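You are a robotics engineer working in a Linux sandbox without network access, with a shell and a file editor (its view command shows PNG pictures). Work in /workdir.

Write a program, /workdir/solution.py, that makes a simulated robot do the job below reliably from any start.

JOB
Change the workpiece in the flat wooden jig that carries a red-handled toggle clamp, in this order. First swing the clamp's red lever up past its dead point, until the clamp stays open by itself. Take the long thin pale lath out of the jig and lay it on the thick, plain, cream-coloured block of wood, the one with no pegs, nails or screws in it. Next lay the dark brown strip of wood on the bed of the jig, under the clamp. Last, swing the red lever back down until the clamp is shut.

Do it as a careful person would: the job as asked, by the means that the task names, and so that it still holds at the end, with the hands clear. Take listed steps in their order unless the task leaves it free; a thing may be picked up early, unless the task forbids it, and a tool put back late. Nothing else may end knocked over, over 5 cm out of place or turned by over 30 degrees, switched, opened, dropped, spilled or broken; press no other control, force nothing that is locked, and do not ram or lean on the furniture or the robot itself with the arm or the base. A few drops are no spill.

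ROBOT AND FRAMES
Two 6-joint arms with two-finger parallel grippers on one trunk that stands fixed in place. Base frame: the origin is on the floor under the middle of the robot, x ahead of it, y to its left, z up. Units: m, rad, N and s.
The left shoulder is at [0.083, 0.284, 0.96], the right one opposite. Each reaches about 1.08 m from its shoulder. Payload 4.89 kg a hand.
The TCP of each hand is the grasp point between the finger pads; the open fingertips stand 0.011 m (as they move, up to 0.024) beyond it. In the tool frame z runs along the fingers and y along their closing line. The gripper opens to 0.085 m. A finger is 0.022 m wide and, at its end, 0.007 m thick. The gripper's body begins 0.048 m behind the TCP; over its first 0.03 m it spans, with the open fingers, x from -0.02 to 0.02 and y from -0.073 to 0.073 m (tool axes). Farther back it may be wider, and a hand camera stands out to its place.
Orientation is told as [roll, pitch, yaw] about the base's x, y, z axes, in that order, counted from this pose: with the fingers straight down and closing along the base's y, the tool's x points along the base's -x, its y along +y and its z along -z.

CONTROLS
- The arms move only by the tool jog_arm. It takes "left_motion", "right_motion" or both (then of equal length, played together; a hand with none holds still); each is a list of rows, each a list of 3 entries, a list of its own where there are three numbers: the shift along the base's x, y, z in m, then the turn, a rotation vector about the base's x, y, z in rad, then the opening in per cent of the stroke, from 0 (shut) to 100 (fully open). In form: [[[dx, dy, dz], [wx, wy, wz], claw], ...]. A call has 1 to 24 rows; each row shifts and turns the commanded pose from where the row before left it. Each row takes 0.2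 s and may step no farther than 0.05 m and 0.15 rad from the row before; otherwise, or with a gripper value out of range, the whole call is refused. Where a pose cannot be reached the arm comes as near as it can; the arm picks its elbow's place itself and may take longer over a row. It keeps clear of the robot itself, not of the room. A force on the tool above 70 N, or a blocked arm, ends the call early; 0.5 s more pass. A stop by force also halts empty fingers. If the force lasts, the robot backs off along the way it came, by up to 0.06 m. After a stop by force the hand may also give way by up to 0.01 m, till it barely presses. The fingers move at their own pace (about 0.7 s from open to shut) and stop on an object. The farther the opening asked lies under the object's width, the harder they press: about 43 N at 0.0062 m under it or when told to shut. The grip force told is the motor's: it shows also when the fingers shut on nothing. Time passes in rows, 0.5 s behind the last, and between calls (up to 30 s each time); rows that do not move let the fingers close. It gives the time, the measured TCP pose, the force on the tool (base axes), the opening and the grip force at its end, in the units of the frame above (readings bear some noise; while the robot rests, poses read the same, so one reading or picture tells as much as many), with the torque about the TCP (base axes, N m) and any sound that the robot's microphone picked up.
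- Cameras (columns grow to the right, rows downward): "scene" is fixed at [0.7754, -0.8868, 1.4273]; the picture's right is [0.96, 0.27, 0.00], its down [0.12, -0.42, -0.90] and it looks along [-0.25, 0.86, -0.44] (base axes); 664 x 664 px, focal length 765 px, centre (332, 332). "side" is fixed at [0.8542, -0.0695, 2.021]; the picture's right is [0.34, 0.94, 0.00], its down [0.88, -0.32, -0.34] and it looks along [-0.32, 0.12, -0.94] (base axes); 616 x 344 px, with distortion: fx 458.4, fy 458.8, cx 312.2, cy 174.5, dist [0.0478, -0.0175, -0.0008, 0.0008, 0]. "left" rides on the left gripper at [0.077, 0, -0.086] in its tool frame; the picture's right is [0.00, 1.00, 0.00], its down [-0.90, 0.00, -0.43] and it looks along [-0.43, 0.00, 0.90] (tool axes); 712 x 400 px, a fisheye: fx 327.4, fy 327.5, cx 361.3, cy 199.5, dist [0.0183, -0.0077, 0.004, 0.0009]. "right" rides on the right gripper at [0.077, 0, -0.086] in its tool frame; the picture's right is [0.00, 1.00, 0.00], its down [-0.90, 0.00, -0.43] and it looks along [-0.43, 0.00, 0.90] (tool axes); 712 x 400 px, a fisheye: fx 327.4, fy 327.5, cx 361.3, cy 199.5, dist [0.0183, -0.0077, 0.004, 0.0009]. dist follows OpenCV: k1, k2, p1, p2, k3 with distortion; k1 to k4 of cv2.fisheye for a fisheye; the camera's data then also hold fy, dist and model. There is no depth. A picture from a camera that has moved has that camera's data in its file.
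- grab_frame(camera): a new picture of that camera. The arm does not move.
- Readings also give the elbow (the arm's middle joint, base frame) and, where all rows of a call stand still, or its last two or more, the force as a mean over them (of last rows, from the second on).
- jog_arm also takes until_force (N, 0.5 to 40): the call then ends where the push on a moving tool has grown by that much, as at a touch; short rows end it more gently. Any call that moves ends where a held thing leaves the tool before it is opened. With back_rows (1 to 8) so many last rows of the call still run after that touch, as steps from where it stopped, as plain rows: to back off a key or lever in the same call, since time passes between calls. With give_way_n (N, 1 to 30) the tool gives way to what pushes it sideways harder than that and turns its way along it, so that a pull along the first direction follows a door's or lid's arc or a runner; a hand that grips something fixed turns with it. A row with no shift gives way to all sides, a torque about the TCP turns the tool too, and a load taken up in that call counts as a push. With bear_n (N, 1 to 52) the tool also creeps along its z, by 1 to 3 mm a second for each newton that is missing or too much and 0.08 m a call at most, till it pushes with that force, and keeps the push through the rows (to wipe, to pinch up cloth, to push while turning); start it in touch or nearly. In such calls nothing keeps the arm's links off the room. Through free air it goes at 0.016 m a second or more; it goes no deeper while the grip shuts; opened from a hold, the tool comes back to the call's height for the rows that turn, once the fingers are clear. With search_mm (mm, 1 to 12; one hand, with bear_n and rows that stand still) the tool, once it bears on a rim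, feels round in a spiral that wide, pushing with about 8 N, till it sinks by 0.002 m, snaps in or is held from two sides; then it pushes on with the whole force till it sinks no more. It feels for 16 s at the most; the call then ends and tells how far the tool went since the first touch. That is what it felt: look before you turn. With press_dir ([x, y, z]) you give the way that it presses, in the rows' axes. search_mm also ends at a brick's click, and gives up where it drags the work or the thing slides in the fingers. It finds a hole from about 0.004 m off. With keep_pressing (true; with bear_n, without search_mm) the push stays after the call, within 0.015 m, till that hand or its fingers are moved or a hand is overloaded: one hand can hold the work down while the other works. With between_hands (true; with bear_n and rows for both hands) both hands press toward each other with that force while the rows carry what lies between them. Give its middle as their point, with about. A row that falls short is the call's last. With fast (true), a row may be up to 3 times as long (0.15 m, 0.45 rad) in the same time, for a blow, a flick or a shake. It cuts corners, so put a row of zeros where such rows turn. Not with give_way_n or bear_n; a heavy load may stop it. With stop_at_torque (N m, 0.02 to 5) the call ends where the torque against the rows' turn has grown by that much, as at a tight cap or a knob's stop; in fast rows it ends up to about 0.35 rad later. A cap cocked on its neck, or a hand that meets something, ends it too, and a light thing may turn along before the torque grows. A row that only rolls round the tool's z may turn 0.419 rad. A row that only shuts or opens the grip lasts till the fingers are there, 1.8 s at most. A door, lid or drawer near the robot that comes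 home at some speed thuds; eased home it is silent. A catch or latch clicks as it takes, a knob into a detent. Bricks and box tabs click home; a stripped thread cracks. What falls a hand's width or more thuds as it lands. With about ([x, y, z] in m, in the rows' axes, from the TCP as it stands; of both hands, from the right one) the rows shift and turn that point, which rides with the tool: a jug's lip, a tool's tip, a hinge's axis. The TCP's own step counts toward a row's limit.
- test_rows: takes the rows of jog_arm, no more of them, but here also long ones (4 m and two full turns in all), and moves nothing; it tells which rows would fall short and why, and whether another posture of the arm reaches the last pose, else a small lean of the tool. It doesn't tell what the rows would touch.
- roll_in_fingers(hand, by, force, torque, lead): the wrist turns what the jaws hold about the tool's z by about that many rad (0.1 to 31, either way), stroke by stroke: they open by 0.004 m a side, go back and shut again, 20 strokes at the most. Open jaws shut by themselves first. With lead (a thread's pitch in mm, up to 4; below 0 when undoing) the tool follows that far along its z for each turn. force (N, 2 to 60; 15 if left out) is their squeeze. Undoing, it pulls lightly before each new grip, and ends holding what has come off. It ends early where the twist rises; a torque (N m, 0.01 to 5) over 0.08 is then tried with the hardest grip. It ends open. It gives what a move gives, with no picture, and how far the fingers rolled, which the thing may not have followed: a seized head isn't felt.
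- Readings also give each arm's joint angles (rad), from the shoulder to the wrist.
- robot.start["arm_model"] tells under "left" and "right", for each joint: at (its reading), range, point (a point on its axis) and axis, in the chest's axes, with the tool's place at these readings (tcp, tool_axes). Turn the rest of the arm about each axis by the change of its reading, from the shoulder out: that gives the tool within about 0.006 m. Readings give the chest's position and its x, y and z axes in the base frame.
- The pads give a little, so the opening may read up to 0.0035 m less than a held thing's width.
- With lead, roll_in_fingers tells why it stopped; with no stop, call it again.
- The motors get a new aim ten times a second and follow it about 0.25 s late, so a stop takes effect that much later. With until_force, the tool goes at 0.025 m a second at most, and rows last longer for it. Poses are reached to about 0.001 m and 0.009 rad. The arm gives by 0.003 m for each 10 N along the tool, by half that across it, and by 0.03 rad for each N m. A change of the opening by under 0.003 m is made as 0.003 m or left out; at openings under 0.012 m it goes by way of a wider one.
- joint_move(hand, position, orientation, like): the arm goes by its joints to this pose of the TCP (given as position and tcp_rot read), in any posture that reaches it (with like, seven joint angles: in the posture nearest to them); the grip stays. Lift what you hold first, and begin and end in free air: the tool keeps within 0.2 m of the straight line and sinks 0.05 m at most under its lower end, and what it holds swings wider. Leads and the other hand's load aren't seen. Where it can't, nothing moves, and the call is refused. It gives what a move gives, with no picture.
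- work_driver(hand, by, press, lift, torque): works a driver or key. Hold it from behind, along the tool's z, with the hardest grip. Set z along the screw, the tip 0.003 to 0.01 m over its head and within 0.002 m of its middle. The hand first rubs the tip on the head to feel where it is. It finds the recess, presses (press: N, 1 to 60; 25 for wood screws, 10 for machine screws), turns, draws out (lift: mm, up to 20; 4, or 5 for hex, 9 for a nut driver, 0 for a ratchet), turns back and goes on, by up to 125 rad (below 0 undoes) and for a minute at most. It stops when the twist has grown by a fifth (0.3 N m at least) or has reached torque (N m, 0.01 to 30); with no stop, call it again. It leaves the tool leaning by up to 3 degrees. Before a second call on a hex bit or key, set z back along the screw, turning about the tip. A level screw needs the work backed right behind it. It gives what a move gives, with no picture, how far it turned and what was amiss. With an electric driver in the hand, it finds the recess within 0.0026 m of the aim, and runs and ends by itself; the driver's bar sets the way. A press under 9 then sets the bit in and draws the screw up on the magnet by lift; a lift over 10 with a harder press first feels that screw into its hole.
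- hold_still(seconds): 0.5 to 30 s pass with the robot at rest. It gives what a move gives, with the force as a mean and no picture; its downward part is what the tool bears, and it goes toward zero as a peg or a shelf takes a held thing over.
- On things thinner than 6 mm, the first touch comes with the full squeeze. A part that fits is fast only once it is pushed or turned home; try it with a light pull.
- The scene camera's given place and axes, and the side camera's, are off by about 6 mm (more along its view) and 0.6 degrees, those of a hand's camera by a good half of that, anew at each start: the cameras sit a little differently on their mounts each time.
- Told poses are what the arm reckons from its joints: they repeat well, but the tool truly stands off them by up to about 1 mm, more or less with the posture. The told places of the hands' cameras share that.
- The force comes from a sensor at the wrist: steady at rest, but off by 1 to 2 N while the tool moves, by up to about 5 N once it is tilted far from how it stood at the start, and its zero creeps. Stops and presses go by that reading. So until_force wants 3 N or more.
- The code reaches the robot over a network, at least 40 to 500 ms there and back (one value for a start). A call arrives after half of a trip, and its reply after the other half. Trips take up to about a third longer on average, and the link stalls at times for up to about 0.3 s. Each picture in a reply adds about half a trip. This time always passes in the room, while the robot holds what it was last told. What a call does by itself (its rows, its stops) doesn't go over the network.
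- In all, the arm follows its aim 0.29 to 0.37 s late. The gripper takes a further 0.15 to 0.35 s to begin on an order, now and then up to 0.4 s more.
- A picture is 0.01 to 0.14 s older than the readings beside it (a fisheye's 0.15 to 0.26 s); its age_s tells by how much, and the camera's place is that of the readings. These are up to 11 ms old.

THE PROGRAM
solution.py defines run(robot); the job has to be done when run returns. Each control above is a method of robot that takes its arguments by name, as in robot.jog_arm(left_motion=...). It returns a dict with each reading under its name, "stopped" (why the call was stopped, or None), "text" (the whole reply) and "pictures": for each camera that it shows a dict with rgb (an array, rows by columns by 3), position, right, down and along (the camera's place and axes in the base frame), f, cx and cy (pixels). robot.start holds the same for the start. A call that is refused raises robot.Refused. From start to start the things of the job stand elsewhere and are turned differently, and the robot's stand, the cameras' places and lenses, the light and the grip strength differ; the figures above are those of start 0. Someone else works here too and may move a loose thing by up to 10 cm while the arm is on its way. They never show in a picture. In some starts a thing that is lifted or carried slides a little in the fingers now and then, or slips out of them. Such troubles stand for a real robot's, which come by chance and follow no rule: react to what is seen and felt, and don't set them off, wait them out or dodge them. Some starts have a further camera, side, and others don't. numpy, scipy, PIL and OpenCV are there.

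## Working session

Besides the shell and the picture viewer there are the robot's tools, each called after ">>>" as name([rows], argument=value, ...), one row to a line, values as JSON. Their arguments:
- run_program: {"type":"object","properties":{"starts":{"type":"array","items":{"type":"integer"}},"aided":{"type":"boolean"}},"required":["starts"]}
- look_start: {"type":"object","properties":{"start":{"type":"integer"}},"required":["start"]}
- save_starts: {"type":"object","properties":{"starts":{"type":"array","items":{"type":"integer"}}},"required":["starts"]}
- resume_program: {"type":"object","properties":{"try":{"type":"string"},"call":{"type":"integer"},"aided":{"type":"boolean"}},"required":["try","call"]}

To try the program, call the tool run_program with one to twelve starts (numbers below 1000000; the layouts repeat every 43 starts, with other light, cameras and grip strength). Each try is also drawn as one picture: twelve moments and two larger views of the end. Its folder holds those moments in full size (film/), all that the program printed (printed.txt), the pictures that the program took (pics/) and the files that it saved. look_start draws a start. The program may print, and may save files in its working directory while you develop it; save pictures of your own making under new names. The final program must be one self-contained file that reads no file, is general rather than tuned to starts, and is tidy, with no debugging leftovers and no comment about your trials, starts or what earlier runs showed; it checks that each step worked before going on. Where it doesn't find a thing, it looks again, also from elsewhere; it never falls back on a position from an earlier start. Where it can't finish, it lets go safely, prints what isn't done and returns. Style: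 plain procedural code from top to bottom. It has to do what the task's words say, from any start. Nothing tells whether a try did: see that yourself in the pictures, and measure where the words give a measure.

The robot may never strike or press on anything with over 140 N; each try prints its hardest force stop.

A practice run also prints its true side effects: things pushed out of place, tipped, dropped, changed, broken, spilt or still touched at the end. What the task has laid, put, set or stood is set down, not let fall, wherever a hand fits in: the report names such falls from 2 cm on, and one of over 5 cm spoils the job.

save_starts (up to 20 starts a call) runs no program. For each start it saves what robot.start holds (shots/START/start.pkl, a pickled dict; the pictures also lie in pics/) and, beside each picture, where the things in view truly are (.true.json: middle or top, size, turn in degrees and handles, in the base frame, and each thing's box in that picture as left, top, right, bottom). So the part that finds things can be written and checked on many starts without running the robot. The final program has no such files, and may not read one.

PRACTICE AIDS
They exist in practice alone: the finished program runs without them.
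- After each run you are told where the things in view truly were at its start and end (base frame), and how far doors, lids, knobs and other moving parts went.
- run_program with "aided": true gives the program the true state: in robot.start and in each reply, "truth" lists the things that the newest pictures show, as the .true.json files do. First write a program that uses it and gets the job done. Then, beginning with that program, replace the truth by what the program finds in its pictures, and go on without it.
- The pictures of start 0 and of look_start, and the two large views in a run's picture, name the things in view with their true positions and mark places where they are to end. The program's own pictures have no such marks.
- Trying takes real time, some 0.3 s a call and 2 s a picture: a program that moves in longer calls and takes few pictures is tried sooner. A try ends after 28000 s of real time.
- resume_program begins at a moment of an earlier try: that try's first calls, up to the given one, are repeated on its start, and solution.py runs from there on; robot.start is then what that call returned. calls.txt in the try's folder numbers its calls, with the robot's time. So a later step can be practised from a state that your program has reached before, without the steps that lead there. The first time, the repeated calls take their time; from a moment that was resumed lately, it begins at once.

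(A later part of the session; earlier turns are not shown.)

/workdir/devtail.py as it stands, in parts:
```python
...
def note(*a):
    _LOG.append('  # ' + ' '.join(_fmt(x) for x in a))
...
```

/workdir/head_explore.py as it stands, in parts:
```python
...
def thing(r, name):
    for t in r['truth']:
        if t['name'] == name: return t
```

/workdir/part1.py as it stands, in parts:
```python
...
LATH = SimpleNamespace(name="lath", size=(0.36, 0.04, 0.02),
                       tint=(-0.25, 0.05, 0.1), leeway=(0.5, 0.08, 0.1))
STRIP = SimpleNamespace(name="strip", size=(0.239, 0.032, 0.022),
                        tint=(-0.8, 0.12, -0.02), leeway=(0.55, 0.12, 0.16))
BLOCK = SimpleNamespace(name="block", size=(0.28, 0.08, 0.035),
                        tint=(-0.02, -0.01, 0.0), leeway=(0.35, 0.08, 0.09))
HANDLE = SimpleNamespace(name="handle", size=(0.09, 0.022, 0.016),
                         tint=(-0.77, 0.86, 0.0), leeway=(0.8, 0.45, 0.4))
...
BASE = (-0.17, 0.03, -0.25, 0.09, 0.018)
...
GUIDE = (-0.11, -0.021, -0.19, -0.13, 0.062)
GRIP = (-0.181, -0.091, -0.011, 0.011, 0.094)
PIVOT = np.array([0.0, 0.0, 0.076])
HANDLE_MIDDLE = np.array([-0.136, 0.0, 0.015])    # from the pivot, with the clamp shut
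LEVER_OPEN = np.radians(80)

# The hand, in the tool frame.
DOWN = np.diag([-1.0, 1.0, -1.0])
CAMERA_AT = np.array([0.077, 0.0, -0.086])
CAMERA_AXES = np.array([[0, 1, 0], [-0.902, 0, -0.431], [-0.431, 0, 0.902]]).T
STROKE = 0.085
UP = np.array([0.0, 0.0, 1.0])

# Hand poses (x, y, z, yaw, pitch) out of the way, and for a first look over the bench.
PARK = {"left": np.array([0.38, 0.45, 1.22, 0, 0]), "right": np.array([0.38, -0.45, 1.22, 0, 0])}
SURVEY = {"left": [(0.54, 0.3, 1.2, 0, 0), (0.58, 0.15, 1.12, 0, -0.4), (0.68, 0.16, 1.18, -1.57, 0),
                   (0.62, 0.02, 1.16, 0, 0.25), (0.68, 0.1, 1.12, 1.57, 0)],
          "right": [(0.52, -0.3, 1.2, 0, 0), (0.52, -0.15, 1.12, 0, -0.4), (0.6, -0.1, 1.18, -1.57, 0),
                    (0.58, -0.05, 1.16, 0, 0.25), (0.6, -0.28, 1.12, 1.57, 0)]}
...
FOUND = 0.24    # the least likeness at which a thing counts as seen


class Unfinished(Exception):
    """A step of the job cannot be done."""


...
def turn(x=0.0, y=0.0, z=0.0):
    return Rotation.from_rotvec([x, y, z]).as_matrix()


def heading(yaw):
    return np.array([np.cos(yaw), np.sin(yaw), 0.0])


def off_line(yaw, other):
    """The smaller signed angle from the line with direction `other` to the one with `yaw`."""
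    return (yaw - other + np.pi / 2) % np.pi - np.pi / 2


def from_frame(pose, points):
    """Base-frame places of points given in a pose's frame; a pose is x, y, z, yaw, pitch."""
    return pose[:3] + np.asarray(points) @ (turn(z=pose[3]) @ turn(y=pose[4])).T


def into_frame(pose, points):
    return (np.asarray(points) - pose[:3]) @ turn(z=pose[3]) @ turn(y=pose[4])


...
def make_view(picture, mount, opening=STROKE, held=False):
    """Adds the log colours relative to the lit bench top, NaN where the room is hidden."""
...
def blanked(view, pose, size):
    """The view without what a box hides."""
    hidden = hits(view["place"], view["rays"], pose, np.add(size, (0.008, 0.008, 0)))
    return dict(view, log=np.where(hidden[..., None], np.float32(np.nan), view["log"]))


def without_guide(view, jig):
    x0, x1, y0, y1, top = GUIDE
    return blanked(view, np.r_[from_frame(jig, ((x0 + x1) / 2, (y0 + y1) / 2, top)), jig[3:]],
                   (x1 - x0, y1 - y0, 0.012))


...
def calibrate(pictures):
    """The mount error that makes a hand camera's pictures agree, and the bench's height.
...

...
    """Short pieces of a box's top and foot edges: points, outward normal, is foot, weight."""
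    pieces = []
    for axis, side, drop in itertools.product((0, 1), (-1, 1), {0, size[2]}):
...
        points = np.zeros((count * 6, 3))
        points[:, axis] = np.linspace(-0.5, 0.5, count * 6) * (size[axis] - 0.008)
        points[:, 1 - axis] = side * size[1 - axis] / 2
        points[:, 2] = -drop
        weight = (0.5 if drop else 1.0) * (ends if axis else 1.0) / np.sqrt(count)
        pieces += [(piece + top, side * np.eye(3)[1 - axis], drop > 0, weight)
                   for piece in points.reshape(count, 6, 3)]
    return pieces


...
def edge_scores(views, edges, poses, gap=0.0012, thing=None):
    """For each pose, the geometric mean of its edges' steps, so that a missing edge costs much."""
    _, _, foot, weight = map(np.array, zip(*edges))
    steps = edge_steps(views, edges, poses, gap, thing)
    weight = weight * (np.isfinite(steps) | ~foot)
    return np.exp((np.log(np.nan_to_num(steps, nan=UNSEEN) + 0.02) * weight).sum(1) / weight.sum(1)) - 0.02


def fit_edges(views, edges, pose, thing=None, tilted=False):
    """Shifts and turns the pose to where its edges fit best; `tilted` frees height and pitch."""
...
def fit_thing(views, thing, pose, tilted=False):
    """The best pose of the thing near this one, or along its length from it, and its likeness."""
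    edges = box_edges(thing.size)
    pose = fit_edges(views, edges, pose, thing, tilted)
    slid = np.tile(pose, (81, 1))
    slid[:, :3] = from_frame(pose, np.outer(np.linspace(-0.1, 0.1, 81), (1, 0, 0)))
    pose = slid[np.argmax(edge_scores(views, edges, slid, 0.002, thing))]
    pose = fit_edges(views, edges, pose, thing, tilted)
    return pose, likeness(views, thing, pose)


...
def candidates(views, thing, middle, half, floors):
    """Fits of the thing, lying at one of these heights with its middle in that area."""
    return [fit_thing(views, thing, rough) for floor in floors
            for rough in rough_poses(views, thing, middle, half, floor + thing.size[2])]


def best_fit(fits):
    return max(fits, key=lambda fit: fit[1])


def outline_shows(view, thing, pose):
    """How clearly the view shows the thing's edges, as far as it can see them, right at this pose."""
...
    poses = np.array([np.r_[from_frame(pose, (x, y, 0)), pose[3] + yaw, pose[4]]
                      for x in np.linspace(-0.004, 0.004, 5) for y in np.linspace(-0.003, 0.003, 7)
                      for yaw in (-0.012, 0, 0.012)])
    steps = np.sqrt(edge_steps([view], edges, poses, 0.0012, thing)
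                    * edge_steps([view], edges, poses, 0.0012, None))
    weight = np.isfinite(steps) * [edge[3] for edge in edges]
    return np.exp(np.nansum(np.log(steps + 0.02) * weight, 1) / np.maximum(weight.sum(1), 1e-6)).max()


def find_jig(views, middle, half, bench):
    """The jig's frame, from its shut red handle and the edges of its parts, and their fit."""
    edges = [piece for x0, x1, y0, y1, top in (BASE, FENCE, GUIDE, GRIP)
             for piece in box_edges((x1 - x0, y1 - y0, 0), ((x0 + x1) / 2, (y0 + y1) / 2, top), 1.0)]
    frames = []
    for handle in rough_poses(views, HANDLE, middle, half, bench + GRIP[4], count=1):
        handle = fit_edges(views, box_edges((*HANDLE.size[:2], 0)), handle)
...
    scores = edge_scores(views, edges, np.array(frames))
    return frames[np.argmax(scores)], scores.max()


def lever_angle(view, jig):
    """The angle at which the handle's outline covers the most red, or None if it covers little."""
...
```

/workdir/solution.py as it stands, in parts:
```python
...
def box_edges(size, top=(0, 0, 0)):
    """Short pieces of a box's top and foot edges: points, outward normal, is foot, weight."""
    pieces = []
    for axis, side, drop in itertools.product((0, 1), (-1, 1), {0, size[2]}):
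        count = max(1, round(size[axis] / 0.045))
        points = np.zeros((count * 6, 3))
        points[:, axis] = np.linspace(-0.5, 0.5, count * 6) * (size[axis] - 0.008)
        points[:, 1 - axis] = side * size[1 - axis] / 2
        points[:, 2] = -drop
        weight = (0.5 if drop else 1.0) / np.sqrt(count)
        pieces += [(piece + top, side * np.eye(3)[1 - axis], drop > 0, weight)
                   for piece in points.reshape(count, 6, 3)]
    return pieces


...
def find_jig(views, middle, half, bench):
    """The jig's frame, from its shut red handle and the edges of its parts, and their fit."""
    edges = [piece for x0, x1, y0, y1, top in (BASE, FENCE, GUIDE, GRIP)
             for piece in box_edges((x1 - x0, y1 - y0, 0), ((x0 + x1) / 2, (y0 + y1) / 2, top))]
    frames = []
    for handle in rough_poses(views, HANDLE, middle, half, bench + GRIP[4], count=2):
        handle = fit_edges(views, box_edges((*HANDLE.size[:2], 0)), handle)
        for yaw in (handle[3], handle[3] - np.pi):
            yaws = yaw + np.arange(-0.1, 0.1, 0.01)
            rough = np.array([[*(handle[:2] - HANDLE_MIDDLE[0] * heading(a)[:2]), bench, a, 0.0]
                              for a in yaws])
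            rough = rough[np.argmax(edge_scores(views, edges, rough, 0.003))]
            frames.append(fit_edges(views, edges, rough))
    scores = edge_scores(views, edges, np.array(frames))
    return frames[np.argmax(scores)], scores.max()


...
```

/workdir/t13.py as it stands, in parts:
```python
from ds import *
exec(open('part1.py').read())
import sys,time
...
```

```bash
cd /workdir && python - <<'E'
s=open('part1.py').read()
s=s.replace('''def box_edges(size, top=(0, 0, 0), ends=3.0):''','''def box_edges(size, top=(0, 0, 0), ends=3.0, span=0.045):''')
s=s.replace("count = max(1, round(size[axis] / 0.045))","count = max(1, round(size[axis] / span))")
s=s.replace('''    edges = box_edges(thing.size)
    poses = np.array([np.r_[from_frame(pose, (x, y, 0))''','''    edges = box_edges(thing.size, span=0.015)
    poses = np.array([np.r_[from_frame(pose, (x, y, 0))''')
a=s.index("        for yaw in (handle[3], handle[3] - np.pi):"); b=s.index("    scores = edge_scores(views, edges, np.array(frames))")
s=s[:a]+'''        for yaw, error in itertools.product((handle[3], handle[3] - np.pi), np.linspace(-0.09, 0.09, 7)):
            origin = handle[:2] - HANDLE_MIDDLE[0] * heading(yaw + error)[:2]
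            frames.append(fit_edges(views, edges, np.r_[origin, bench, yaw + error, 0.0]))
'''+s[b:]
s=s.replace("bench + GRIP[4], count=2)","bench + GRIP[4], count=1)")
open('part1.py','w').write(s)
E
time python t13.py; python t14.py
```

```text
('block_near', 0) [0.65 0.66 0.67 0.67 0.71 0.72 0.72 0.73] bad [0.2  0.3  0.35 0.39 0.7 ]
('block_near_over', 0) [0.19 0.86 1.   1.   1.   1.   1.   1.  ] bad [0.25 0.32 0.37 0.44 0.86]
('lath_far', 0) [0.51 0.53 0.54 0.54 0.56 0.56 0.57 0.57] bad [0.26 0.35 0.39 0.42 0.56]
('lath_near', 0) [0.48 0.57 0.59 0.59 0.6  0.61 0.62 0.63] bad [0.3  0.4  0.47 0.53 0.64]
('strip_far', 0) [0.65 0.66 0.7  0.7  0.71 0.71 0.71 0.71] bad [0.23 0.3  0.35 0.37 0.45]
('strip_near', 0) [0.47 0.48 0.53 0.58 0.63 0.63 0.64 0.64] bad [0.25 0.34 0.4  0.45 0.76]
006_start1 80.000/79.5 | -1.000/-1.0 | jig [-0.0009  0.      0.003 ] 0.53 | block [-0.002 -0.   ] 0.39 /0.00 | strip [-0.004 -0.002] 0.64 /0.00 | lath [-0.002  0.002] 0.26 | cal 0.8802 9.4
006_start4 79.500/80.0 | -1.500/-1.5 | jig [ 0.0002  0.0002 -0.002 ] 0.61 | block [-0.002  0.001] 0.59 /0.00 | strip [-0.002 -0.002] 0.48 /0.00 | lath [-0.001 -0.001] 0.39 | cal 0.8804 8.4
006_start5 78.500/78.5 | -1.500/-1.0 | jig [-0.0002 -0.0014 -0.0032] 0.51 | block [-0.001 -0.   ] 0.40 /0.00 | strip [-0.001 -0.001] 0.59 /0.00 | lath [-0.002  0.001] 0.33 | cal 0.8799 8.8
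006_start6 79.500/79.0 | -2.000/-0.5 | jig [-0.0005  0.0008  0.008 ] 0.55 | block [-0.001 -0.001] 0.56 /0.00 | strip [-0.001 -0.001] 0.68 /0.00 | lath [-0.002 -0.001] 0.34 | cal 0.8804 8.6
006_start8 80.000/80.5 | -2.000/-1.0 | jig [-0.0001 -0.0001  0.0012] 0.64 | block [-0.002  0.001] 0.54 /0.00 | strip [-0. -0.] 0.66 /0.00 | lath [-0.001 -0.001] 0.35 | cal 0.8798 8.7
006_start9 79.500/79.5 | -1.500/-0.5 | jig [-0.0002  0.0009  0.0022] 0.50 | block [ 0.001 -0.001] 0.45 /0.00 | strip [-0.    -0.001] 0.63 /0.00 | lath [-0.    -0.001] 0.31 | cal 0.8811 9.0
006_start10 79.000/79.5 | -1.500/-0.5 | jig [-0.0001 -0.0002  0.0013] 0.53 | block [ 0.    -0.001] 0.51 /0.00 | strip [ 0. -0.] 0.65 /0.00 | lath [-0. -0.] 0.35 | cal 0.8808 8.7
006_start11 80.000/79.5 | -1.500/-0.5 | jig [-0.0001 -0.0003  0.0007] 0.60 | block [0.001 0.   ] 0.45 /0.00 | strip [ 0.001 -0.001] 0.50 /0.00 | lath [ 0.    -0.002] 0.34 | cal 0.8806 8.3
real	1m40.024s
user	1m38.528s
sys	0m0.536s
```

```bash
cd /workdir && cat > part2.py <<'E'


# ---------------------------------------------------------------- moving the hands
# A hand's pose is x, y, z, yaw, pitch of its TCP. Its frame has z back along the fingers and
# the camera on the -x side, so a pitch below zero points the fingers away from the camera.

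def tool_axes(pose):
    return turn(z=pose[3]) @ turn(y=pose[4]) @ DOWN


def hand_pose(rig, hand):
    _, pitch, yaw = rig.now[hand + "_tcp_rot"]
    return np.array([*rig.now[hand + "_position"], yaw, pitch])


def shifted(pose, shift):
    return np.r_[pose[:3] + shift, pose[3:]]


def in_jig(rig, x, y, height, yaw=np.pi / 2):
    return np.r_[from_frame(rig.jig, (x, y, height)), rig.jig[3] + yaw, 0]


def rows_through(rig, hand, stops, pace):
    """Rows that lead the hand through these poses, with at most `pace` metres in each."""
    here = hand_pose(rig, hand)
    axes = Rotation.from_euler("xyz", rig.now[hand + "_tcp_rot"]).as_matrix() @ DOWN
    claw = 100 * rig.opening[hand] / STROKE
    rows = []
    for stop in stops:
        way = stop - here
        count = max(np.linalg.norm(way[:3]) / pace, np.linalg.norm(way[3:]) / (3 * pace), 1)
        for pose in np.linspace(here, stop, int(np.ceil(count)) + 1)[1:]:
            swing = Rotation.from_matrix(tool_axes(pose) @ axes.T).as_rotvec()
            rows.append([(pose - here)[:3].tolist(), swing.tolist(), claw])
            here, axes = pose, tool_axes(pose)
    return rows


def move(rig, hand, *stops, pace=0.04, **limits):
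    """Moves the hand through the poses; tells whether it got there without a stop."""
    rows = rows_through(rig, hand, stops, pace)
    for first in range(0, len(rows), 24):
        rig.now = rig.robot.jog_arm(**{hand + "_motion": rows[first:first + 24]}, **limits)
        if rig.now["stopped"]:
            return False
    return True


def in_reach(rig, hand, *stops):
    reply = rig.robot.test_rows(**{hand + "_motion": rows_through(rig, hand, stops, 0.5)})
    return "fall short" not in reply["text"]


def set_fingers(rig, hand, opening):
    rig.opening[hand] = opening
    move(rig, hand, hand_pose(rig, hand))


def holds(rig, hand, thing):
    return rig.opening[hand] == 0 and abs(rig.now[hand + "_opening"] - thing.size[1]) < 0.005


def clear_of_jig(rig, pose):
    """The pose moved up and toward the robot, into the space where the hands travel freely."""
    x, y, z = into_frame(rig.jig, pose[:3])
    return np.r_[from_frame(rig.jig, (min(x, -0.14), y, max(z, 0.18))), pose[3:]]


def park(rig, hand):
    if np.linalg.norm(hand_pose(rig, hand)[:3] - PARK[hand][:3]) > 0.03:
        move(rig, hand, PARK[hand])


def travel(rig, hand, pose):
    """Takes the empty hand to rest at a pose in free space, with the other hand out of its way."""
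    park(rig, OTHER[hand])
    move(rig, hand, pose, pose, pose)


def lower_to_touch(rig, hand):
    """Lowers the hand till what it holds is borne, or its fingertips are at the bench."""
    here = hand_pose(rig, hand)
    move(rig, hand, np.r_[here[:2], rig.jig[2] + FINGERTIP - 0.003, here[3:]], pace=0.0018, until_force=4)


def let_go(rig, hand, width):
    """Sets down what the hand holds, opens it round that width, and leaves the work."""
    if rig.opening[hand] == 0 and rig.now[hand + "_opening"] > 0.01:
        lower_to_touch(rig, hand)
    set_fingers(rig, hand, width + 0.014)
    above = shifted(hand_pose(rig, hand), 0.035 * UP)
    move(rig, hand, above, pace=0.012)
    move(rig, hand, clear_of_jig(rig, above), pace=0.03)


# ---------------------------------------------------------------- looking

def snapshot(rig, hand):
    return rig.robot.grab_frame(camera=hand)["pictures"][hand]


def view_now(rig, hand):
    opening = rig.now[hand + "_opening"]
    return make_view(snapshot(rig, hand), rig.mount[hand], opening, rig.opening[hand] == 0)


def viewpoint(target, yaw, pitch, distance):
    """The hand pose whose camera has the target at that distance, well clear of the fingers."""
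    offset = distance * np.array([-0.22, 0, 0.975]) - CAMERA_AT @ DOWN
    return np.r_[from_frame(np.r_[target, yaw, pitch], offset), yaw, pitch]


def survey(rig, hand, shift):
    """Pictures the bench from five sides and calibrates the hand's camera on them.

    Returns the views and the bench's height, or None."""
    rig.opening[hand] = STROKE
    pictures = []
    for pose in SURVEY[hand]:
        travel(rig, hand, shifted(np.array(pose), shift))
        pictures.append(snapshot(rig, hand))
    result = calibrate(pictures)
    if not result:
        return None
    rig.mount[hand], bench = result
    return [make_view(picture, rig.mount[hand]) for picture in pictures], bench


def look_at(rig, target, spread=0.07, distance=0.27):
    """Two fresh views of a place on the bench, by the nearer hand."""
    hand = "left" if target[1] > -0.05 else "right"
    rig.opening[hand] = STROKE
    views = []
    for side, pitch in ((1, -0.2), (-1, 0.1)):
        aim = target + side * spread * heading(rig.jig[3] + np.pi / 2)
        travel(rig, hand, clear_of_jig(rig, viewpoint(aim, rig.jig[3], pitch, distance)))
        views.append(view_now(rig, hand))
    return views


def find_everything(rig):
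    """Finds the jig, and where about the loose things lie; looks again from elsewhere if need be."""
    for shift in ((0, 0, 0), (-0.04, -0.08, 0.02), (0.02, 0.06, 0.04)):
        left, right = survey(rig, "left", shift), survey(rig, "right", shift)
        if not (left and right):
            continue
        bench = (left[1] + right[1]) / 2
        rig.jig, fit = find_jig(left[0], *BENCH_AREA, bench)
        note("rough jig", rig.jig, fit)
        if fit < FOUND:
            continue
        close = look_at(rig, in_jig(rig, -0.085, -0.06, BASE[4])[:3])
        rig.jig, fit = find_jig(left[0] + close, rig.jig, (0.2, 0.1), bench)
        note("jig", rig.jig, fit, left[1], right[1], rig.mount)
        block = best_fit(candidates(left[0] + right[0], BLOCK, *BENCH_AREA, [bench]))
        strip = best_fit(candidates(left[0] + close, STRIP, *BENCH_AREA, [bench]))
        note("found", *block, *strip)
        if min(block[1], strip[1]) > FOUND:
            rig.block, rig.strip = block[0], strip[0]
            rig.lath = in_jig(rig, -0.085, -0.06, BASE[4] + LATH.size[2])
            return
    raise Unfinished("the jig, the block or the strip is not to be seen")


def over_block(rig, place, margin=0.0):
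    return np.all(np.abs(into_frame(rig.block, place)[:2]) < np.divide(BLOCK.size[:2], 2) + margin)


def sunk_in_base(rig, thing, pose):
    x, y, z = into_frame(rig.jig, pose[:3])
    return BASE[0] < x < BASE[1] and BASE[2] < y < BASE[3] and z - thing.size[2] < BASE[4] - 0.005


def locate(rig, thing, last):
    """Finds the thing anew: where it was last, then round there, then from farther off."""
    for half, spread, distance, enough in ((0.13, 0.07, 0.27, FOUND + 0.04), (0.2, 0.14, 0.31, FOUND + 0.02),
                                           (0.4, 0.25, 0.38, FOUND)):
        views = [without_guide(view, rig.jig) for view in look_at(rig, last[:3], spread, distance)]
        floors = [rig.jig[2]]
        if thing is BLOCK:
            views = [blanked(view, rig.lath, LATH.size) for view in views]
        else:
            floors += [rig.jig[2] + BASE[4]] + [rig.block[2]] * int(over_block(rig, last[:3], half))
        fits = [fit_thing(views, thing, last)] + candidates(views, thing, last, (half, half), floors)
        fits = [fit for fit in fits if not sunk_in_base(rig, thing, fit[0])] or [(last, 0.0)]
        if thing is not BLOCK:
            leading = sorted(fits, key=lambda fit: fit[1])[-3:]
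            tilted = [fit_thing(views, thing, pose, tilted=True) for pose, _ in leading]
            fits += [(pose, score - 0.05) for pose, score in tilted]
        pose, score = best_fit(fits)
        note("locate", thing.name, pose, score, "next", max([f[1] for f in fits if np.linalg.norm(f[0][:3] - pose[:3]) > 0.012], default=0))
        if score > enough:
            return pose
    raise Unfinished(f"the {thing.name} is not to be seen")


def still_there(rig, hand, thing, pose):
    """A last look by the working hand. A pose that it doubted, but that was found again, is trusted."""
    doubted = rig.doubted.get(thing.name)
    if doubted is not None and np.linalg.norm(doubted[:3] - pose[:3]) < 0.005:
        return True
    shows = outline_shows(without_guide(view_now(rig, hand), rig.jig), thing, pose)
    note("moved?", thing.name, shows)
    if shows < UNMOVED:
        rig.doubted[thing.name] = pose
    return shows >= UNMOVED


# ---------------------------------------------------------------- the lever

def measure_lever(rig):
    rig.opening["left"] = STROKE
    middle = from_frame(rig.jig, (-0.08, 0, 0.16))
    for yaw in (-1.2, -0.8, 0.6):
        travel(rig, "left", viewpoint(middle, rig.jig[3] + yaw, -0.5, 0.33))
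        angle = lever_angle(view_now(rig, "left"), rig.jig)
        note("lever", angle and np.degrees(angle))
        if angle is not None:
            return angle
    raise Unfinished("the red handle is not to be seen")


def backed_off(pose, distance):
    return np.r_[from_frame(pose, (0, 0, distance)), pose[3:]]


def swing_lever(rig, start, end):
    """Takes the handle between the pads and leads it along its arc; it turns between their tips."""
    pitch = -0.7
    tips = turn(y=start) @ (-0.15, 0, 0.015) - turn(y=pitch) @ (0, 0, 0.009)
    arc = [backed_off(np.r_[from_frame(rig.jig, PIVOT + turn(y=swung) @ tips), rig.jig[3], pitch], 0.014)
           for swung in np.linspace(0, end - start, 24)]
    rig.opening["left"] = 0.048
    travel(rig, "left", backed_off(arc[0], 0.15))
    move(rig, "left", backed_off(arc[0], 0.045))
    if move(rig, "left", arc[0], pace=0.005, until_force=10):
        set_fingers(rig, "left", 0)
    if holds(rig, "left", HANDLE):
        move(rig, "left", *arc[1:])
    set_fingers(rig, "left", 0.048)
    move(rig, "left", backed_off(hand_pose(rig, "left"), 0.15), pace=0.025)


def set_lever(rig, goal):
    """Swings the lever till it is seen to stay at the goal with the hand off it."""
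    for attempt in range(4):
        beyond = np.radians(1.5 + 2 * attempt) * np.sign(goal - rig.lever)
        swing_lever(rig, rig.lever, goal + beyond)
        rig.lever = measure_lever(rig)
        if abs(rig.lever - goal) < np.radians(6 if goal else 3):
            return
    raise Unfinished(f"the lever stays at {np.degrees(rig.lever):.0f} degrees")


# ---------------------------------------------------------------- taking and carrying
# A grip tells the hand, the thing, how far from its middle it is held (along), how far the
# hand leans along it (lean), and by how much the fingers stop short of its floor (short).

def outline_in_jig(rig, thing, pose):
    """The x and y, in the jig's frame, of points along the thing's two long sides."""
    length, width, _ = thing.size
    points = [(x, y, 0) for x in np.linspace(-length / 2, length / 2, 25) for y in (-width / 2, width / 2)]
    return into_frame(rig.jig, from_frame(pose, points))[:, :2].T


def facing(rig, pose, yaw):
    """The same pose, told from the end that brings its yaw in the jig's frame nearest to this one."""
    yaw = rig.jig[3] + yaw + off_line(pose[3], rig.jig[3] + yaw)
    return np.r_[pose[:3], yaw, pose[4] * np.sign(np.cos(yaw - pose[3]))]


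def hand_on(grip, pose):
    """The hand's pose when the gripped thing is at this one."""
    rise = FINGERTIP + 0.002 + 0.011 * abs(grip.lean) + grip.short - grip.thing.size[2]
    return np.r_[from_frame(pose, (grip.along, 0, rise)), pose[3], pose[4] - grip.lean]


def choose_grip(rig, thing, pose, goal, hands):
    """A grip by the first hand, and with the least lean, that reaches the thing and its goal."""
    x, y, _ = into_frame(rig.jig, pose[:3])
    if x > CORRIDOR and BASE[2] < y < 0.06:
        along = np.clip(np.clip(y, -0.095, -0.068) - y, -0.09, 0.09)
    else:
        along = (0, 0, -0.07, 0.07)[rig.blocked % 4]
    for lean, hand in itertools.product((0, 0.12, 0.24, 0.34), hands):
        grip = SimpleNamespace(hand=hand, thing=thing, along=along, short=0.0,
                               lean=lean if hand == "right" else -lean)
        park(rig, OTHER[hand])
        if in_reach(rig, hand, *(shifted(hand_on(grip, p), (0.008, 0, 0.035)) for p in (pose, goal))):
            note("grip", hand, grip.lean, along)
            return grip
    raise Unfinished(f"the {thing.name} is out of reach")


def take(rig, grip, pose):
    """Lowers the open fingers round the thing as far as they go and shuts them; tells if they have it."""
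    hand, thing, down = grip.hand, grip.thing, hand_on(grip, pose)
    above = shifted(down, 0.04 * UP)
    entry = clear_of_jig(rig, above)
    rig.opening[hand] = thing.size[1] + 0.014
    travel(rig, hand, entry)
    move(rig, hand, 0.8 * above + 0.2 * entry, above, above, above, pace=0.025)
    if not still_there(rig, hand, thing, pose):
        return False
    if not move(rig, hand, down, pace=0.003, until_force=5):
        move(rig, hand, shifted(hand_pose(rig, hand), 0.0015 * UP))
        grip.short = max(hand_pose(rig, hand)[2] - down[2], 0)
        note("short", grip.short)
    if grip.short < thing.size[2] - 0.004:
        set_fingers(rig, hand, 0)
    rig.blocked = 0 if holds(rig, hand, thing) else rig.blocked + 1
    return holds(rig, hand, thing)


def carry(rig, grip, way, pace=0.015, **limits):
    """Leads the held thing through these poses; tells whether it got there in the hand."""
    arrived = move(rig, grip.hand, *(hand_on(grip, pose) for pose in way), pace=pace, **limits)
    return arrived and holds(rig, grip.hand, grip.thing)


def release(rig, grip):
    """Sets the thing down, if it is still held, and lets go; returns about where it now lies."""
    here = hand_pose(rig, grip.hand)
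    let_go(rig, grip.hand, grip.thing.size[1])
    middle = here[:3] - grip.along * heading(here[3])
    return np.r_[middle[:2], rig.jig[2] + BASE[4] + grip.thing.size[2], here[3], 0]


def way_out(rig, thing, pose, height):
    """Poses that take the thing out from under the guide, if it is there, and up to that height."""
    x, y = outline_in_jig(rig, thing, pose)
    way = [pose]
    if np.any((x > GUIDE[0] - 0.012) & (y < GUIDE[3] + 0.01) & (y > GUIDE[2] - 0.01)):
        pull = x[y > GUIDE[2] - 0.01].max() - GUIDE[0] + 0.014
        way += [shifted(pose, 0.004 * UP), shifted(pose, 0.004 * UP - pull * heading(rig.jig[3]))]
    top = max(rig.jig[2] + height + thing.size[2], pose[2] + 0.006)
    return way[1:] + [np.r_[way[-1][:2], top, pose[3], 0]]


# ---------------------------------------------------------------- the lath

def lath_on_block(rig):
    """Looks for the lath; tells whether it lies flat along the middle of the block."""
    rig.lath = locate(rig, LATH, rig.lath)
    x, y, z = into_frame(rig.block, rig.lath[:3])
    return (abs(x) < 0.035 and abs(y) < 0.014 and abs(z - LATH.size[2]) < 0.007
            and abs(off_line(rig.lath[3], rig.block[3])) < 0.12)


def shift_lath(rig):
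    """One go at carrying the lath onto the block; if that has moved, it goes back on the jig's base."""
    lath = facing(rig, rig.lath, 0.9)
    goal = shifted(facing(rig, rig.block, 0.9), LATH.size[2] * UP)
    grip = choose_grip(rig, LATH, lath, goal, ("right", "left"))
    height = BLOCK.size[2] + 0.016
    near_end = min(into_frame(rig.jig, goal[:3])[1] + BLOCK.size[0] / 2, BED[1])
    beside, back = (in_jig(rig, FRONT, y, height + LATH.size[2]) for y in (near_end, BED[1]))
    if (take(rig, grip, lath) and carry(rig, grip, way_out(rig, LATH, lath, height), 0.008)
            and carry(rig, grip, [beside] * 3)):
        there = still_there(rig, grip.hand, BLOCK, rig.block)
        carry(rig, grip, [shifted(goal, 0.016 * UP) if there else back])
    rig.lath = release(rig, grip)


def lay_lath(rig):
    for _ in range(TRIES):
        if lath_on_block(rig):
            return
        if not (over_block(rig, rig.lath[:3]) and rig.lath[2] > rig.block[2] + 0.013):
            rig.block = locate(rig, BLOCK, rig.block)
        shift_lath(rig)
    raise Unfinished("the lath does not come to lie on the block")


# ---------------------------------------------------------------- the strip

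def strip_under_clamp(rig):
    """Looks for the strip; tells whether it lies flat along the bed, under the clamp's pad."""
    rig.strip = locate(rig, STRIP, rig.strip)
    x, y, z = into_frame(rig.jig, rig.strip[:3])
    return (abs(x - BED[0]) < 0.008 and abs(y - BED[1]) < 0.025
            and abs(z - BASE[4] - STRIP.size[2]) < 0.007
            and abs(off_line(rig.strip[3], rig.jig[3] + np.pi / 2)) < 0.1)


def shift_strip(rig):
    """One go at bringing the strip onto the bed, by way of the lane before the jig.

    It skims the bench as far as the lane. With a poor grip it is left there, to be taken anew."""
    x, y, z = into_frame(rig.jig, rig.strip[:3])
    on_bench = z < STRIP.size[2] + 0.005
    beside_jig = on_bench and y > BASE[3] and outline_in_jig(rig, STRIP, rig.strip)[0].max() > FRONT
    strip = facing(rig, rig.strip, 0 if beside_jig else np.pi / 2)
    skimming, lying, lifted = STRIP.size[2] + np.array([0.005, BASE[4], BASE[4] + 0.012])
    lane_y = np.clip(outline_in_jig(rig, LATH, rig.lath)[1].max() + 0.135, BED[1], LANE_END)
    onto_base = [in_jig(rig, LANE, lane_y, lifted), in_jig(rig, CORRIDOR, lane_y, lifted),
                 in_jig(rig, CORRIDOR, min(lane_y, -0.04), lifted), in_jig(rig, FRONT, BED[1], lifted)]
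    if beside_jig:
        way = [in_jig(rig, x, 0.16, skimming, 0), in_jig(rig, LANE, LANE_END, skimming, 0),
               in_jig(rig, LANE, LANE_END, skimming)]
    elif on_bench:
        way = [in_jig(rig, min(x, LANE), y, skimming, min(strip[3] - rig.jig[3], np.pi / 2)),
               in_jig(rig, min(x, LANE), min(y, LANE_END), skimming)]
    if on_bench:
        way = [shifted(strip, 0.005 * UP), *way, in_jig(rig, LANE, lane_y, skimming)]
    else:
        way = way_out(rig, STRIP, strip, BASE[4] + 0.012)
        way += [pose for pose in onto_base[2::-1] if x > CORRIDOR or pose is onto_base[0]]

    grip = choose_grip(rig, STRIP, strip, in_jig(rig, *BED, lying), ("left", "right"))
    if (take(rig, grip, strip) and carry(rig, grip, way) and grip.short < 0.011
            and abs(grip.along) < 0.015 and carry(rig, grip, onto_base, 0.01)):
        grip.along = 0.0
        lower_to_touch(rig, grip.hand)
        grip.short += hand_pose(rig, grip.hand)[2] - hand_on(grip, in_jig(rig, FRONT, BED[1], lying))[2]
        note("short", grip.short)
        slide = [in_jig(rig, x, BED[1], lying + 0.004) for x in (FRONT, BED[0])]
        if holds(rig, grip.hand, STRIP):
            carry(rig, grip, slide, 0.005, until_force=15)
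    rig.strip = release(rig, grip)


def lay_strip(rig):
    for _ in range(TRIES):
        if strip_under_clamp(rig):
            return
        shift_strip(rig)
    raise Unfinished("the strip does not come to lie under the clamp")


# ---------------------------------------------------------------- the job

def run(robot):
    rig = SimpleNamespace(robot=robot, now=robot.start, opening={"left": STROKE, "right": STROKE},
                          mount={}, doubted={}, blocked=0, lever=0.0)
    steps = ["opening the clamp", "laying the lath on the block",
             "laying the strip under the clamp", "shutting the clamp"]
    done = 0
    try:
        find_everything(rig)
        for _ in range(2):
            done = 0
            set_lever(rig, LEVER_OPEN)
            done = 1
            lay_lath(rig)
            done = 2
            lay_strip(rig)
            done = 3
            set_lever(rig, 0.0)
            if strip_under_clamp(rig) and lath_on_block(rig):
                break
        else:
            done = 1
            raise Unfinished("the lath or the strip does not stay in its place")
        print("Done: the lath lies on the block and the strip is clamped.")
    except (Unfinished, robot.Refused) as trouble:
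        for hand in OTHER:
            if rig.opening[hand] == 0:
                let_go(rig, hand, rig.now[hand + "_opening"])
        print(f"Not done: {', '.join(steps[done:])}; {trouble}.")
    for hand in OTHER:
        park(rig, hand)
E
python - <<'E'
s=open('/workdir/part1.py').read()
s=s.replace('''LEVER_OPEN = np.radians(80)
''','''LEVER_OPEN = np.radians(80)

# Places in that frame for the middle of a carried piece.
BED = (-0.083, -0.072)    # under the clamp's pad, with the hand between the guide and the clamp
FRONT = -0.143            # x on the base, before the guide
CORRIDOR = -0.158         # x at which the hand passes the open clamp
LANE = -0.21              # x on the bench, with room for a finger beside the base
LANE_END = 0.125          # y at which a piece can turn round the base's corner
''')
s=s.replace('''STROKE = 0.085
''','''STROKE = 0.085
FINGERTIP = 0.0235    # beyond the TCP, with the fingers round a piece
''')
s=s.replace('''UNSEEN = 0.25    # the score of an edge that no view shows
FOUND = 0.24    # the least likeness at which a thing counts as seen
''','''OTHER = {"left": "right", "right": "left"}
BENCH_AREA = (0.67, 0.05), (0.27, 0.6)    # middle and half size

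UNSEEN = 0.25     # the score of an edge that no view shows
FOUND = 0.23      # the least likeness at which a thing counts as seen
UNMOVED = 0.42    # the least score of its outline at which it counts as still in its place
TRIES = 9
''')
open('/workdir/part1.py','w').write(s)
E
grep -n "UNSEEN\|FOUND\|TRIES" part1.py; cat part1.py part2.py devtail.py > solution.py; python -m pyflakes solution.py 2>/dev/null || python -c "import ast;ast.parse(open('solution.py').read())"
```

```text
52:UNSEEN = 0.25   # the score of an edge that no view shows
53:FOUND = 0.24    # the least likeness at which a thing counts as seen
325:    return np.exp((np.log(np.nan_to_num(steps, nan=UNSEEN) + 0.02) * weight).sum(1) / weight.sum(1)) - 0.02
```

```bash
cd /workdir && python - <<'E'
s=open('part1.py').read()
a=s.index("UNSEEN = 0.25"); b=s.index("class Unfinished")
s=s[:a]+'''OTHER = {"left": "right", "right": "left"}
BENCH_AREA = (0.67, 0.05), (0.27, 0.6)    # middle and half size

UNSEEN = 0.25     # the score of an edge that no view shows
FOUND = 0.23      # the least likeness at which a thing counts as seen
UNMOVED = 0.42    # the least score of its outline at which it counts as still in its place
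TRIES = 9


'''+s[b:]
open('part1.py','w').write(s)
s=open('part2.py').read()
s=s.replace("beside, back = (in_jig(rig, FRONT, y, height + LATH.size[2]) for y in (near_end, BED[1]))",
"beside = in_jig(rig, CORRIDOR, near_end, height + LATH.size[2])\n    back = in_jig(rig, FRONT, BED[1], height + LATH.size[2])")
s=s.replace("rig.jig, (0.2, 0.1), bench","rig.jig, (0.2, 0.2), bench")
open('part2.py','w').write(s)
E
cat part1.py part2.py devtail.py > solution.py; python -c "import solution"
cat > lg.sh <<'E'
#!/bin/bash
# compact view of a run's log
for r in "$@"; do echo "=== $r"; grep '#\|=\|STOP\|Error\|n23 c0' runs/$r/log.txt | sed 's/ T\[[^]]*\]//; s/STOP stopped in row/STOP/; s/the force on the tool changed.*/force/; s/the held thing left.*/LEFT/; s/ left\[.*//; s/ r\[[^]]*\]//; s/ 0.0000\]/]/g; s/, None//g; s/toggle clamp //; s/{.until_force.: \([0-9]*\)}/u\1/; s/(\(left\|right\) hand)//' | cut -c1-150; done
E
chmod +x lg.sh
```

```text
(no output)
```

>>> run_program(starts=[5,23,13,0,12,14], aided=true)

```text
start 5: the program ran to its end; ended at 264 s after 107 calls; force stops 0; side effects: none; picture: runs/007_start5/film.png
truly, at the start (base frame, m): toggle clamp lever middle [0.714, 0.05, 0.97], turned to -0.0 degrees (shut 0.0, open 80.0); pine lath middle [0.74, -0.01, 0.908], turned -90.0 degrees; maple rail middle [0.573, -0.37, 0.897], turned -89.0 degrees; walnut offcut middle [0.582, 0.33, 0.891], turned 80.0 degrees; dowelling jig bed top [0.743, -0.03, 0.898], turned -90.0 degrees; right joint dowel middle [0.686, 0.37, 0.943], slid to 0.0 (shut 0.0, open 0.019); left joint dowel middle [0.691, 0.47, 0.943], slid to 0.0 (shut 0.0, open 0.019); pegged oak joint middle [0.688, 0.42, 0.907], turned -93.0 degrees
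truly, at the end (base frame, m): toggle clamp lever middle [0.714, 0.05, 0.97], turned to -0.0 degrees (shut 0.0, open 80.0); pine lath middle [0.568, -0.371, 0.925], turned -90.0 degrees; maple rail middle [0.573, -0.37, 0.897], turned -89.0 degrees; walnut offcut middle [0.743, -0.023, 0.909], turned 90.0 degrees; dowelling jig bed top [0.743, -0.03, 0.898], turned -90.0 degrees; left joint dowel middle [0.691, 0.47, 0.943], slid to 0.0 (shut 0.0, open 0.019); right joint dowel middle [0.686, 0.37, 0.943], slid to 0.0 (shut 0.0, open 0.019); pegged oak joint middle [0.688, 0.42, 0.907], turned -93.0 degrees
truly, parts that move: toggle clamp lever turns from 0 (shut) to 80 (open) degrees: -0 at the start, -0 to 80 on the way, -0 at the end; right joint dowel slides from 0 (shut) to 19 (open) mm: 0 at the start, 0 to 0 on the way, 0 at the end; left joint dowel slides from 0 (shut) to 19 (open) mm: 0 at the start, 0 to 0 on the way, 0 at the end; toggle clamp pad slides from 0 (shut) to 5 (open) mm: -0 at the start, -0 to -0 on the way, -0 at the end; toggle clamp arm turns from 0 (shut) to 49 (open) degrees: -0 at the start, -0 to 49.5 on the way, -0 at the end; joinery bench middle drawer slides from 0 (shut) to 315 (open) mm: 0 at the start, 0 to 0 on the way, 0 at the end; right cleat screw slides from 0 (shut) to 20 (open) mm: -0 at the start, -0 to -0 on the way, -0 at the end; middle cleat screw slides from 0 (shut) to 20 (open) mm: 20 at the start, 20 to 20 on the way, 20 at the end
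Done: the lath lies on the block and the strip is clamped.

start 23: the program ran to its end; ended at 275 s after 125 calls; force stops 0; side effects: none; picture: runs/007_start23/film.png
truly, at the start (base frame, m): toggle clamp lever middle [0.664, 0.25, 0.97], turned to -0.0 degrees (shut 0.0, open 80.0); pine lath middle [0.69, 0.19, 0.908], turned -90.0 degrees; maple rail middle [0.534, -0.131, 0.897], turned 95.0 degrees; walnut offcut middle [0.584, 0.249, 0.891], turned 85.0 degrees; dowelling jig bed top [0.693, 0.17, 0.898], turned -90.0 degrees; toggle clamp pad middle [0.698, 0.25, 0.931], slid to -0.0 (shut 0.0, open 0.005); toggle clamp arm middle [0.737, 0.25, 0.956], turned to -0.0 degrees (shut 0.0, open 49.0); right joint dowel middle [0.636, 0.57, 0.943], slid to 0.0 (shut 0.0, open 0.019)
truly, at the end (base frame, m): toggle clamp lever middle [0.664, 0.25, 0.97], turned to -0.0 degrees (shut 0.0, open 80.0); pine lath middle [0.535, -0.13, 0.925], turned -85.0 degrees; maple rail middle [0.534, -0.131, 0.897], turned 95.0 degrees; walnut offcut middle [0.696, 0.178, 0.909], turned 90.0 degrees; dowelling jig bed top [0.693, 0.17, 0.898], turned -90.0 degrees; right joint dowel middle [0.636, 0.57, 0.943], slid to 0.0 (shut 0.0, open 0.019); branding iron middle [0.726, -0.475, 0.925], turned 0.0 degrees; left joint dowel middle [0.641, 0.67, 0.943], slid to 0.0 (shut 0.0, open 0.019); pegged oak joint middle [0.638, 0.62, 0.907], turned -93.0 degrees
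truly, parts that move: toggle clamp lever turns from 0 (shut) to 80 (open) degrees: -0 at the start, -0 to 80 on the way, -0 at the end; toggle clamp pad slides from 0 (shut) to 5 (open) mm: -0 at the start, -0 to -0 on the way, -0 at the end; toggle clamp arm turns from 0 (shut) to 49 (open) degrees: -0 at the start, -0 to 49.5 on the way, -0 at the end; right joint dowel slides from 0 (shut) to 19 (open) mm: 0 at the start, 0 to 0 on the way, 0 at the end; joinery bench middle drawer slides from 0 (shut) to 315 (open) mm: 0 at the start, 0 to 0 on the way, 0 at the end; sixth orange spring clamp arm turns from 0 (shut) to 30 (open) degrees: -0 at the start, -0 to -0 on the way, -0 at the end; left joint dowel slides from 0 (shut) to 19 (open) mm: 0 at the start, 0 to 0 on the way, 0 at the end; branding iron switch turns from 0 (shut) to 50 (open) degrees: -0 at the start, -0 to -0 on the way, -0 at the end
Done: the lath lies on the block and the strip is clamped.

start 13: the program ran to its end; ended at 261 s after 109 calls; force stops 0; side effects: none; picture: runs/007_start13/film.png
truly, at the start (base frame, m): toggle clamp lever middle [0.664, 0.2, 0.97], turned to -0.0 degrees (shut 0.0, open 80.0); pine lath middle [0.69, 0.14, 0.908], turned -90.0 degrees; maple rail middle [0.539, -0.029, 0.897], turned -97.0 degrees; walnut offcut middle [0.558, 0.298, 0.891], turned -112.0 degrees; dowelling jig bed top [0.693, 0.12, 0.898], turned -90.0 degrees; right joint dowel middle [0.636, 0.52, 0.943], slid to 0.0 (shut 0.0, open 0.019)
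truly, at the end (base frame, m): toggle clamp lever middle [0.664, 0.2, 0.97], turned to -0.0 degrees (shut 0.0, open 80.0); pine lath middle [0.539, -0.027, 0.925], turned -96.0 degrees; maple rail middle [0.539, -0.029, 0.897], turned -97.0 degrees; walnut offcut middle [0.696, 0.128, 0.909], turned -90.0 degrees; dowelling jig bed top [0.693, 0.12, 0.898], turned -90.0 degrees; right joint dowel middle [0.636, 0.52, 0.943], slid to 0.0 (shut 0.0, open 0.019); pegged oak joint middle [0.638, 0.57, 0.907], turned -93.0 degrees; branding iron middle [0.726, -0.525, 0.925], turned 0.0 degrees
truly, parts that move: toggle clamp lever turns from 0 (shut) to 80 (open) degrees: -0 at the start, -0 to 80 on the way, -0 at the end; right joint dowel slides from 0 (shut) to 19 (open) mm: 0 at the start, 0 to 0 on the way, 0 at the end; toggle clamp pad slides from 0 (shut) to 5 (open) mm: -0 at the start, -0 to -0 on the way, -0 at the end; toggle clamp arm turns from 0 (shut) to 49 (open) degrees: -0 at the start, -0 to 49.5 on the way, -0 at the end; left joint dowel slides from 0 (shut) to 19 (open) mm: 0 at the start, 0 to 0 on the way, 0 at the end; joinery bench middle drawer slides from 0 (shut) to 315 (open) mm: 0 at the start, 0 to 0 on the way, 0 at the end; sixth orange spring clamp arm turns from 0 (shut) to 30 (open) degrees: -0 at the start, -0 to -0 on the way, -0 at the end; branding iron switch turns from 0 (shut) to 50 (open) degrees: -0 at the start, -0 to -0 on the way, -0 at the end
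Done: the lath lies on the block and the strip is clamped.

start 0: the program ran to its end; ended at 294 s after 116 calls; force stops 0; side effects: none; picture: runs/007_start0/film.png
truly, at the start (base frame, m): toggle clamp lever middle [0.764, 0.2, 0.97], turned to -0.0 degrees (shut 0.0, open 80.0); pine lath middle [0.79, 0.14, 0.908], turned -90.0 degrees; maple rail middle [0.622, -0.277, 0.897], turned -94.0 degrees; walnut offcut middle [0.727, 0.399, 0.891], turned 176.0 degrees; dowelling jig bed top [0.793, 0.12, 0.898], turned -90.0 degrees
truly, at the end (base frame, m): toggle clamp lever middle [0.764, 0.2, 0.97], turned to -0.0 degrees (shut 0.0, open 80.0); pine lath middle [0.621, -0.279, 0.925], turned -93.0 degrees; maple rail middle [0.622, -0.277, 0.897], turned -94.0 degrees; walnut offcut middle [0.793, 0.128, 0.909], turned -90.0 degrees; dowelling jig bed top [0.793, 0.12, 0.898], turned -90.0 degrees
truly, parts that move: toggle clamp lever turns from 0 (shut) to 80 (open) degrees: -0 at the start, -0 to 80 on the way, -0 at the end; toggle clamp pad slides from 0 (shut) to 5 (open) mm: -0 at the start, -0 to -0 on the way, -0 at the end; right joint dowel slides from 0 (shut) to 19 (open) mm: 0 at the start, 0 to 0 on the way, 0 at the end; toggle clamp arm turns from 0 (shut) to 49 (open) degrees: -0 at the start, -0 to 49.5 on the way, -0 at the end; joinery bench middle drawer slides from 0 (shut) to 315 (open) mm: 0 at the start, 0 to 0 on the way, 0 at the end; branding iron switch turns from 0 (shut) to 50 (open) degrees: -0 at the start, -0 to -0 on the way, -0 at the end; left joint dowel slides from 0 (shut) to 19 (open) mm: 0 at the start, 0 to 0 on the way, 0 at the end; middle cleat screw slides from 0 (shut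) to 20 (open) mm: 20 at the start, 20 to 20 on the way, 20 at the end
Done: the lath lies on the block and the strip is clamped.

start 12: the program ran to its end; ended at 308 s after 128 calls; force stops 0; side effects: none; picture: runs/007_start12/film.png
truly, at the start (base frame, m): toggle clamp lever middle [0.664, 0.15, 0.97], turned to -0.0 degrees (shut 0.0, open 80.0); pine lath middle [0.69, 0.09, 0.908], turned -90.0 degrees; maple rail middle [0.564, -0.189, 0.897], turned 89.0 degrees; walnut offcut middle [0.501, 0.207, 0.891], turned -91.0 degrees; dowelling jig bed top [0.693, 0.07, 0.898], turned -90.0 degrees; right joint dowel middle [0.635, 0.47, 0.943], slid to 0.0 (shut 0.0, open 0.019); toggle clamp pad middle [0.698, 0.15, 0.931], slid to -0.0 (shut 0.0, open 0.005); pegged oak joint middle [0.638, 0.52, 0.907], turned -93.0 degrees; toggle clamp arm middle [0.737, 0.15, 0.956], turned to -0.0 degrees (shut 0.0, open 49.0); left joint dowel middle [0.641, 0.57, 0.943], slid to 0.0 (shut 0.0, open 0.019)
truly, at the end (base frame, m): toggle clamp lever middle [0.664, 0.15, 0.97], turned to -0.0 degrees (shut 0.0, open 80.0); pine lath middle [0.563, -0.191, 0.925], turned -91.0 degrees; maple rail middle [0.564, -0.189, 0.897], turned 89.0 degrees; walnut offcut middle [0.694, 0.078, 0.909], turned -90.0 degrees; dowelling jig bed top [0.693, 0.07, 0.898], turned -90.0 degrees; right joint dowel middle [0.635, 0.47, 0.943], slid to 0.0 (shut 0.0, open 0.019); left joint dowel middle [0.641, 0.57, 0.943], slid to 0.0 (shut 0.0, open 0.019); pegged oak joint middle [0.638, 0.52, 0.907], turned -93.0 degrees; branding iron middle [0.727, -0.575, 0.925], turned 0.0 degrees
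truly, parts that move: toggle clamp lever turns from 0 (shut) to 80 (open) degrees: -0 at the start, -0 to 80 on the way, -0 at the end; right joint dowel slides from 0 (shut) to 19 (open) mm: 0 at the start, 0 to 0 on the way, 0 at the end; toggle clamp pad slides from 0 (shut) to 5 (open) mm: -0 at the start, -0 to -0 on the way, -0 at the end; toggle clamp arm turns from 0 (shut) to 49 (open) degrees: -0 at the start, -0 to 49.5 on the way, -0 at the end; left joint dowel slides from 0 (shut) to 19 (open) mm: 0 at the start, 0 to 0 on the way, 0 at the end; joinery bench middle drawer slides from 0 (shut) to 315 (open) mm: 0 at the start, 0 to 0 on the way, 0 at the end; right cleat screw slides from 0 (shut) to 20 (open) mm: -0 at the start, -0 to -0 on the way, -0 at the end; branding iron switch turns from 0 (shut) to 50 (open) degrees: -0 at the start, -0 to -0 on the way, -0 at the end
Done: the lath lies on the block and the strip is clamped.

start 14: the program ran to its end; ended at 261 s after 107 calls; force stops 0; side effects: none; picture: runs/007_start14/film.png
truly, at the start (base frame, m): toggle clamp lever middle [0.664, 0.15, 0.97], turned to -0.0 degrees (shut 0.0, open 80.0); pine lath middle [0.69, 0.09, 0.908], turned -90.0 degrees; maple rail middle [0.523, -0.27, 0.897], turned -89.0 degrees; walnut offcut middle [0.609, 0.313, 0.891], turned 178.0 degrees; dowelling jig bed top [0.693, 0.07, 0.898], turned -90.0 degrees; toggle clamp pad middle [0.698, 0.15, 0.931], slid to -0.0 (shut 0.0, open 0.005); toggle clamp arm middle [0.737, 0.15, 0.956], turned to -0.0 degrees (shut 0.0, open 49.0); right joint dowel middle [0.636, 0.47, 0.943], slid to 0.0 (shut 0.0, open 0.019); pegged oak joint middle [0.638, 0.52, 0.907], turned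 -93.0 degrees; left joint dowel middle [0.641, 0.57, 0.943], slid to 0.0 (shut 0.0, open 0.019)
truly, at the end (base frame, m): toggle clamp lever middle [0.664, 0.15, 0.97], turned to -0.0 degrees (shut 0.0, open 80.0); pine lath middle [0.522, -0.268, 0.925], turned -88.0 degrees; maple rail middle [0.523, -0.27, 0.897], turned -89.0 degrees; walnut offcut middle [0.693, 0.081, 0.909], turned -90.0 degrees; dowelling jig bed top [0.693, 0.07, 0.898], turned -90.0 degrees; right joint dowel middle [0.636, 0.47, 0.943], slid to 0.0 (shut 0.0, open 0.019); left joint dowel middle [0.641, 0.57, 0.943], slid to 0.0 (shut 0.0, open 0.019); pegged oak joint middle [0.638, 0.52, 0.907], turned -93.0 degrees
truly, parts that move: toggle clamp lever turns from 0 (shut) to 80 (open) degrees: -0 at the start, -0 to 80 on the way, -0 at the end; toggle clamp pad slides from 0 (shut) to 5 (open) mm: -0 at the start, -0 to -0 on the way, -0 at the end; toggle clamp arm turns from 0 (shut) to 49 (open) degrees: -0 at the start, -0 to 49.5 on the way, -0 at the end; right joint dowel slides from 0 (shut) to 19 (open) mm: 0 at the start, 0 to 0 on the way, 0 at the end; left joint dowel slides from 0 (shut) to 19 (open) mm: 0 at the start, 0 to 0 on the way, 0 at the end; joinery bench middle drawer slides from 0 (shut) to 315 (open) mm: 0 at the start, 0 to 0 on the way, 0 at the end; right cleat screw slides from 0 (shut) to 20 (open) mm: -0 at the start, -0 to -0 on the way, -0 at the end; branding iron switch turns from 0 (shut) to 50 (open) degrees: -0 at the start, -0 to -0 on the way, -0 at the end
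Done: the lath lies on the block and the strip is clamped.
```

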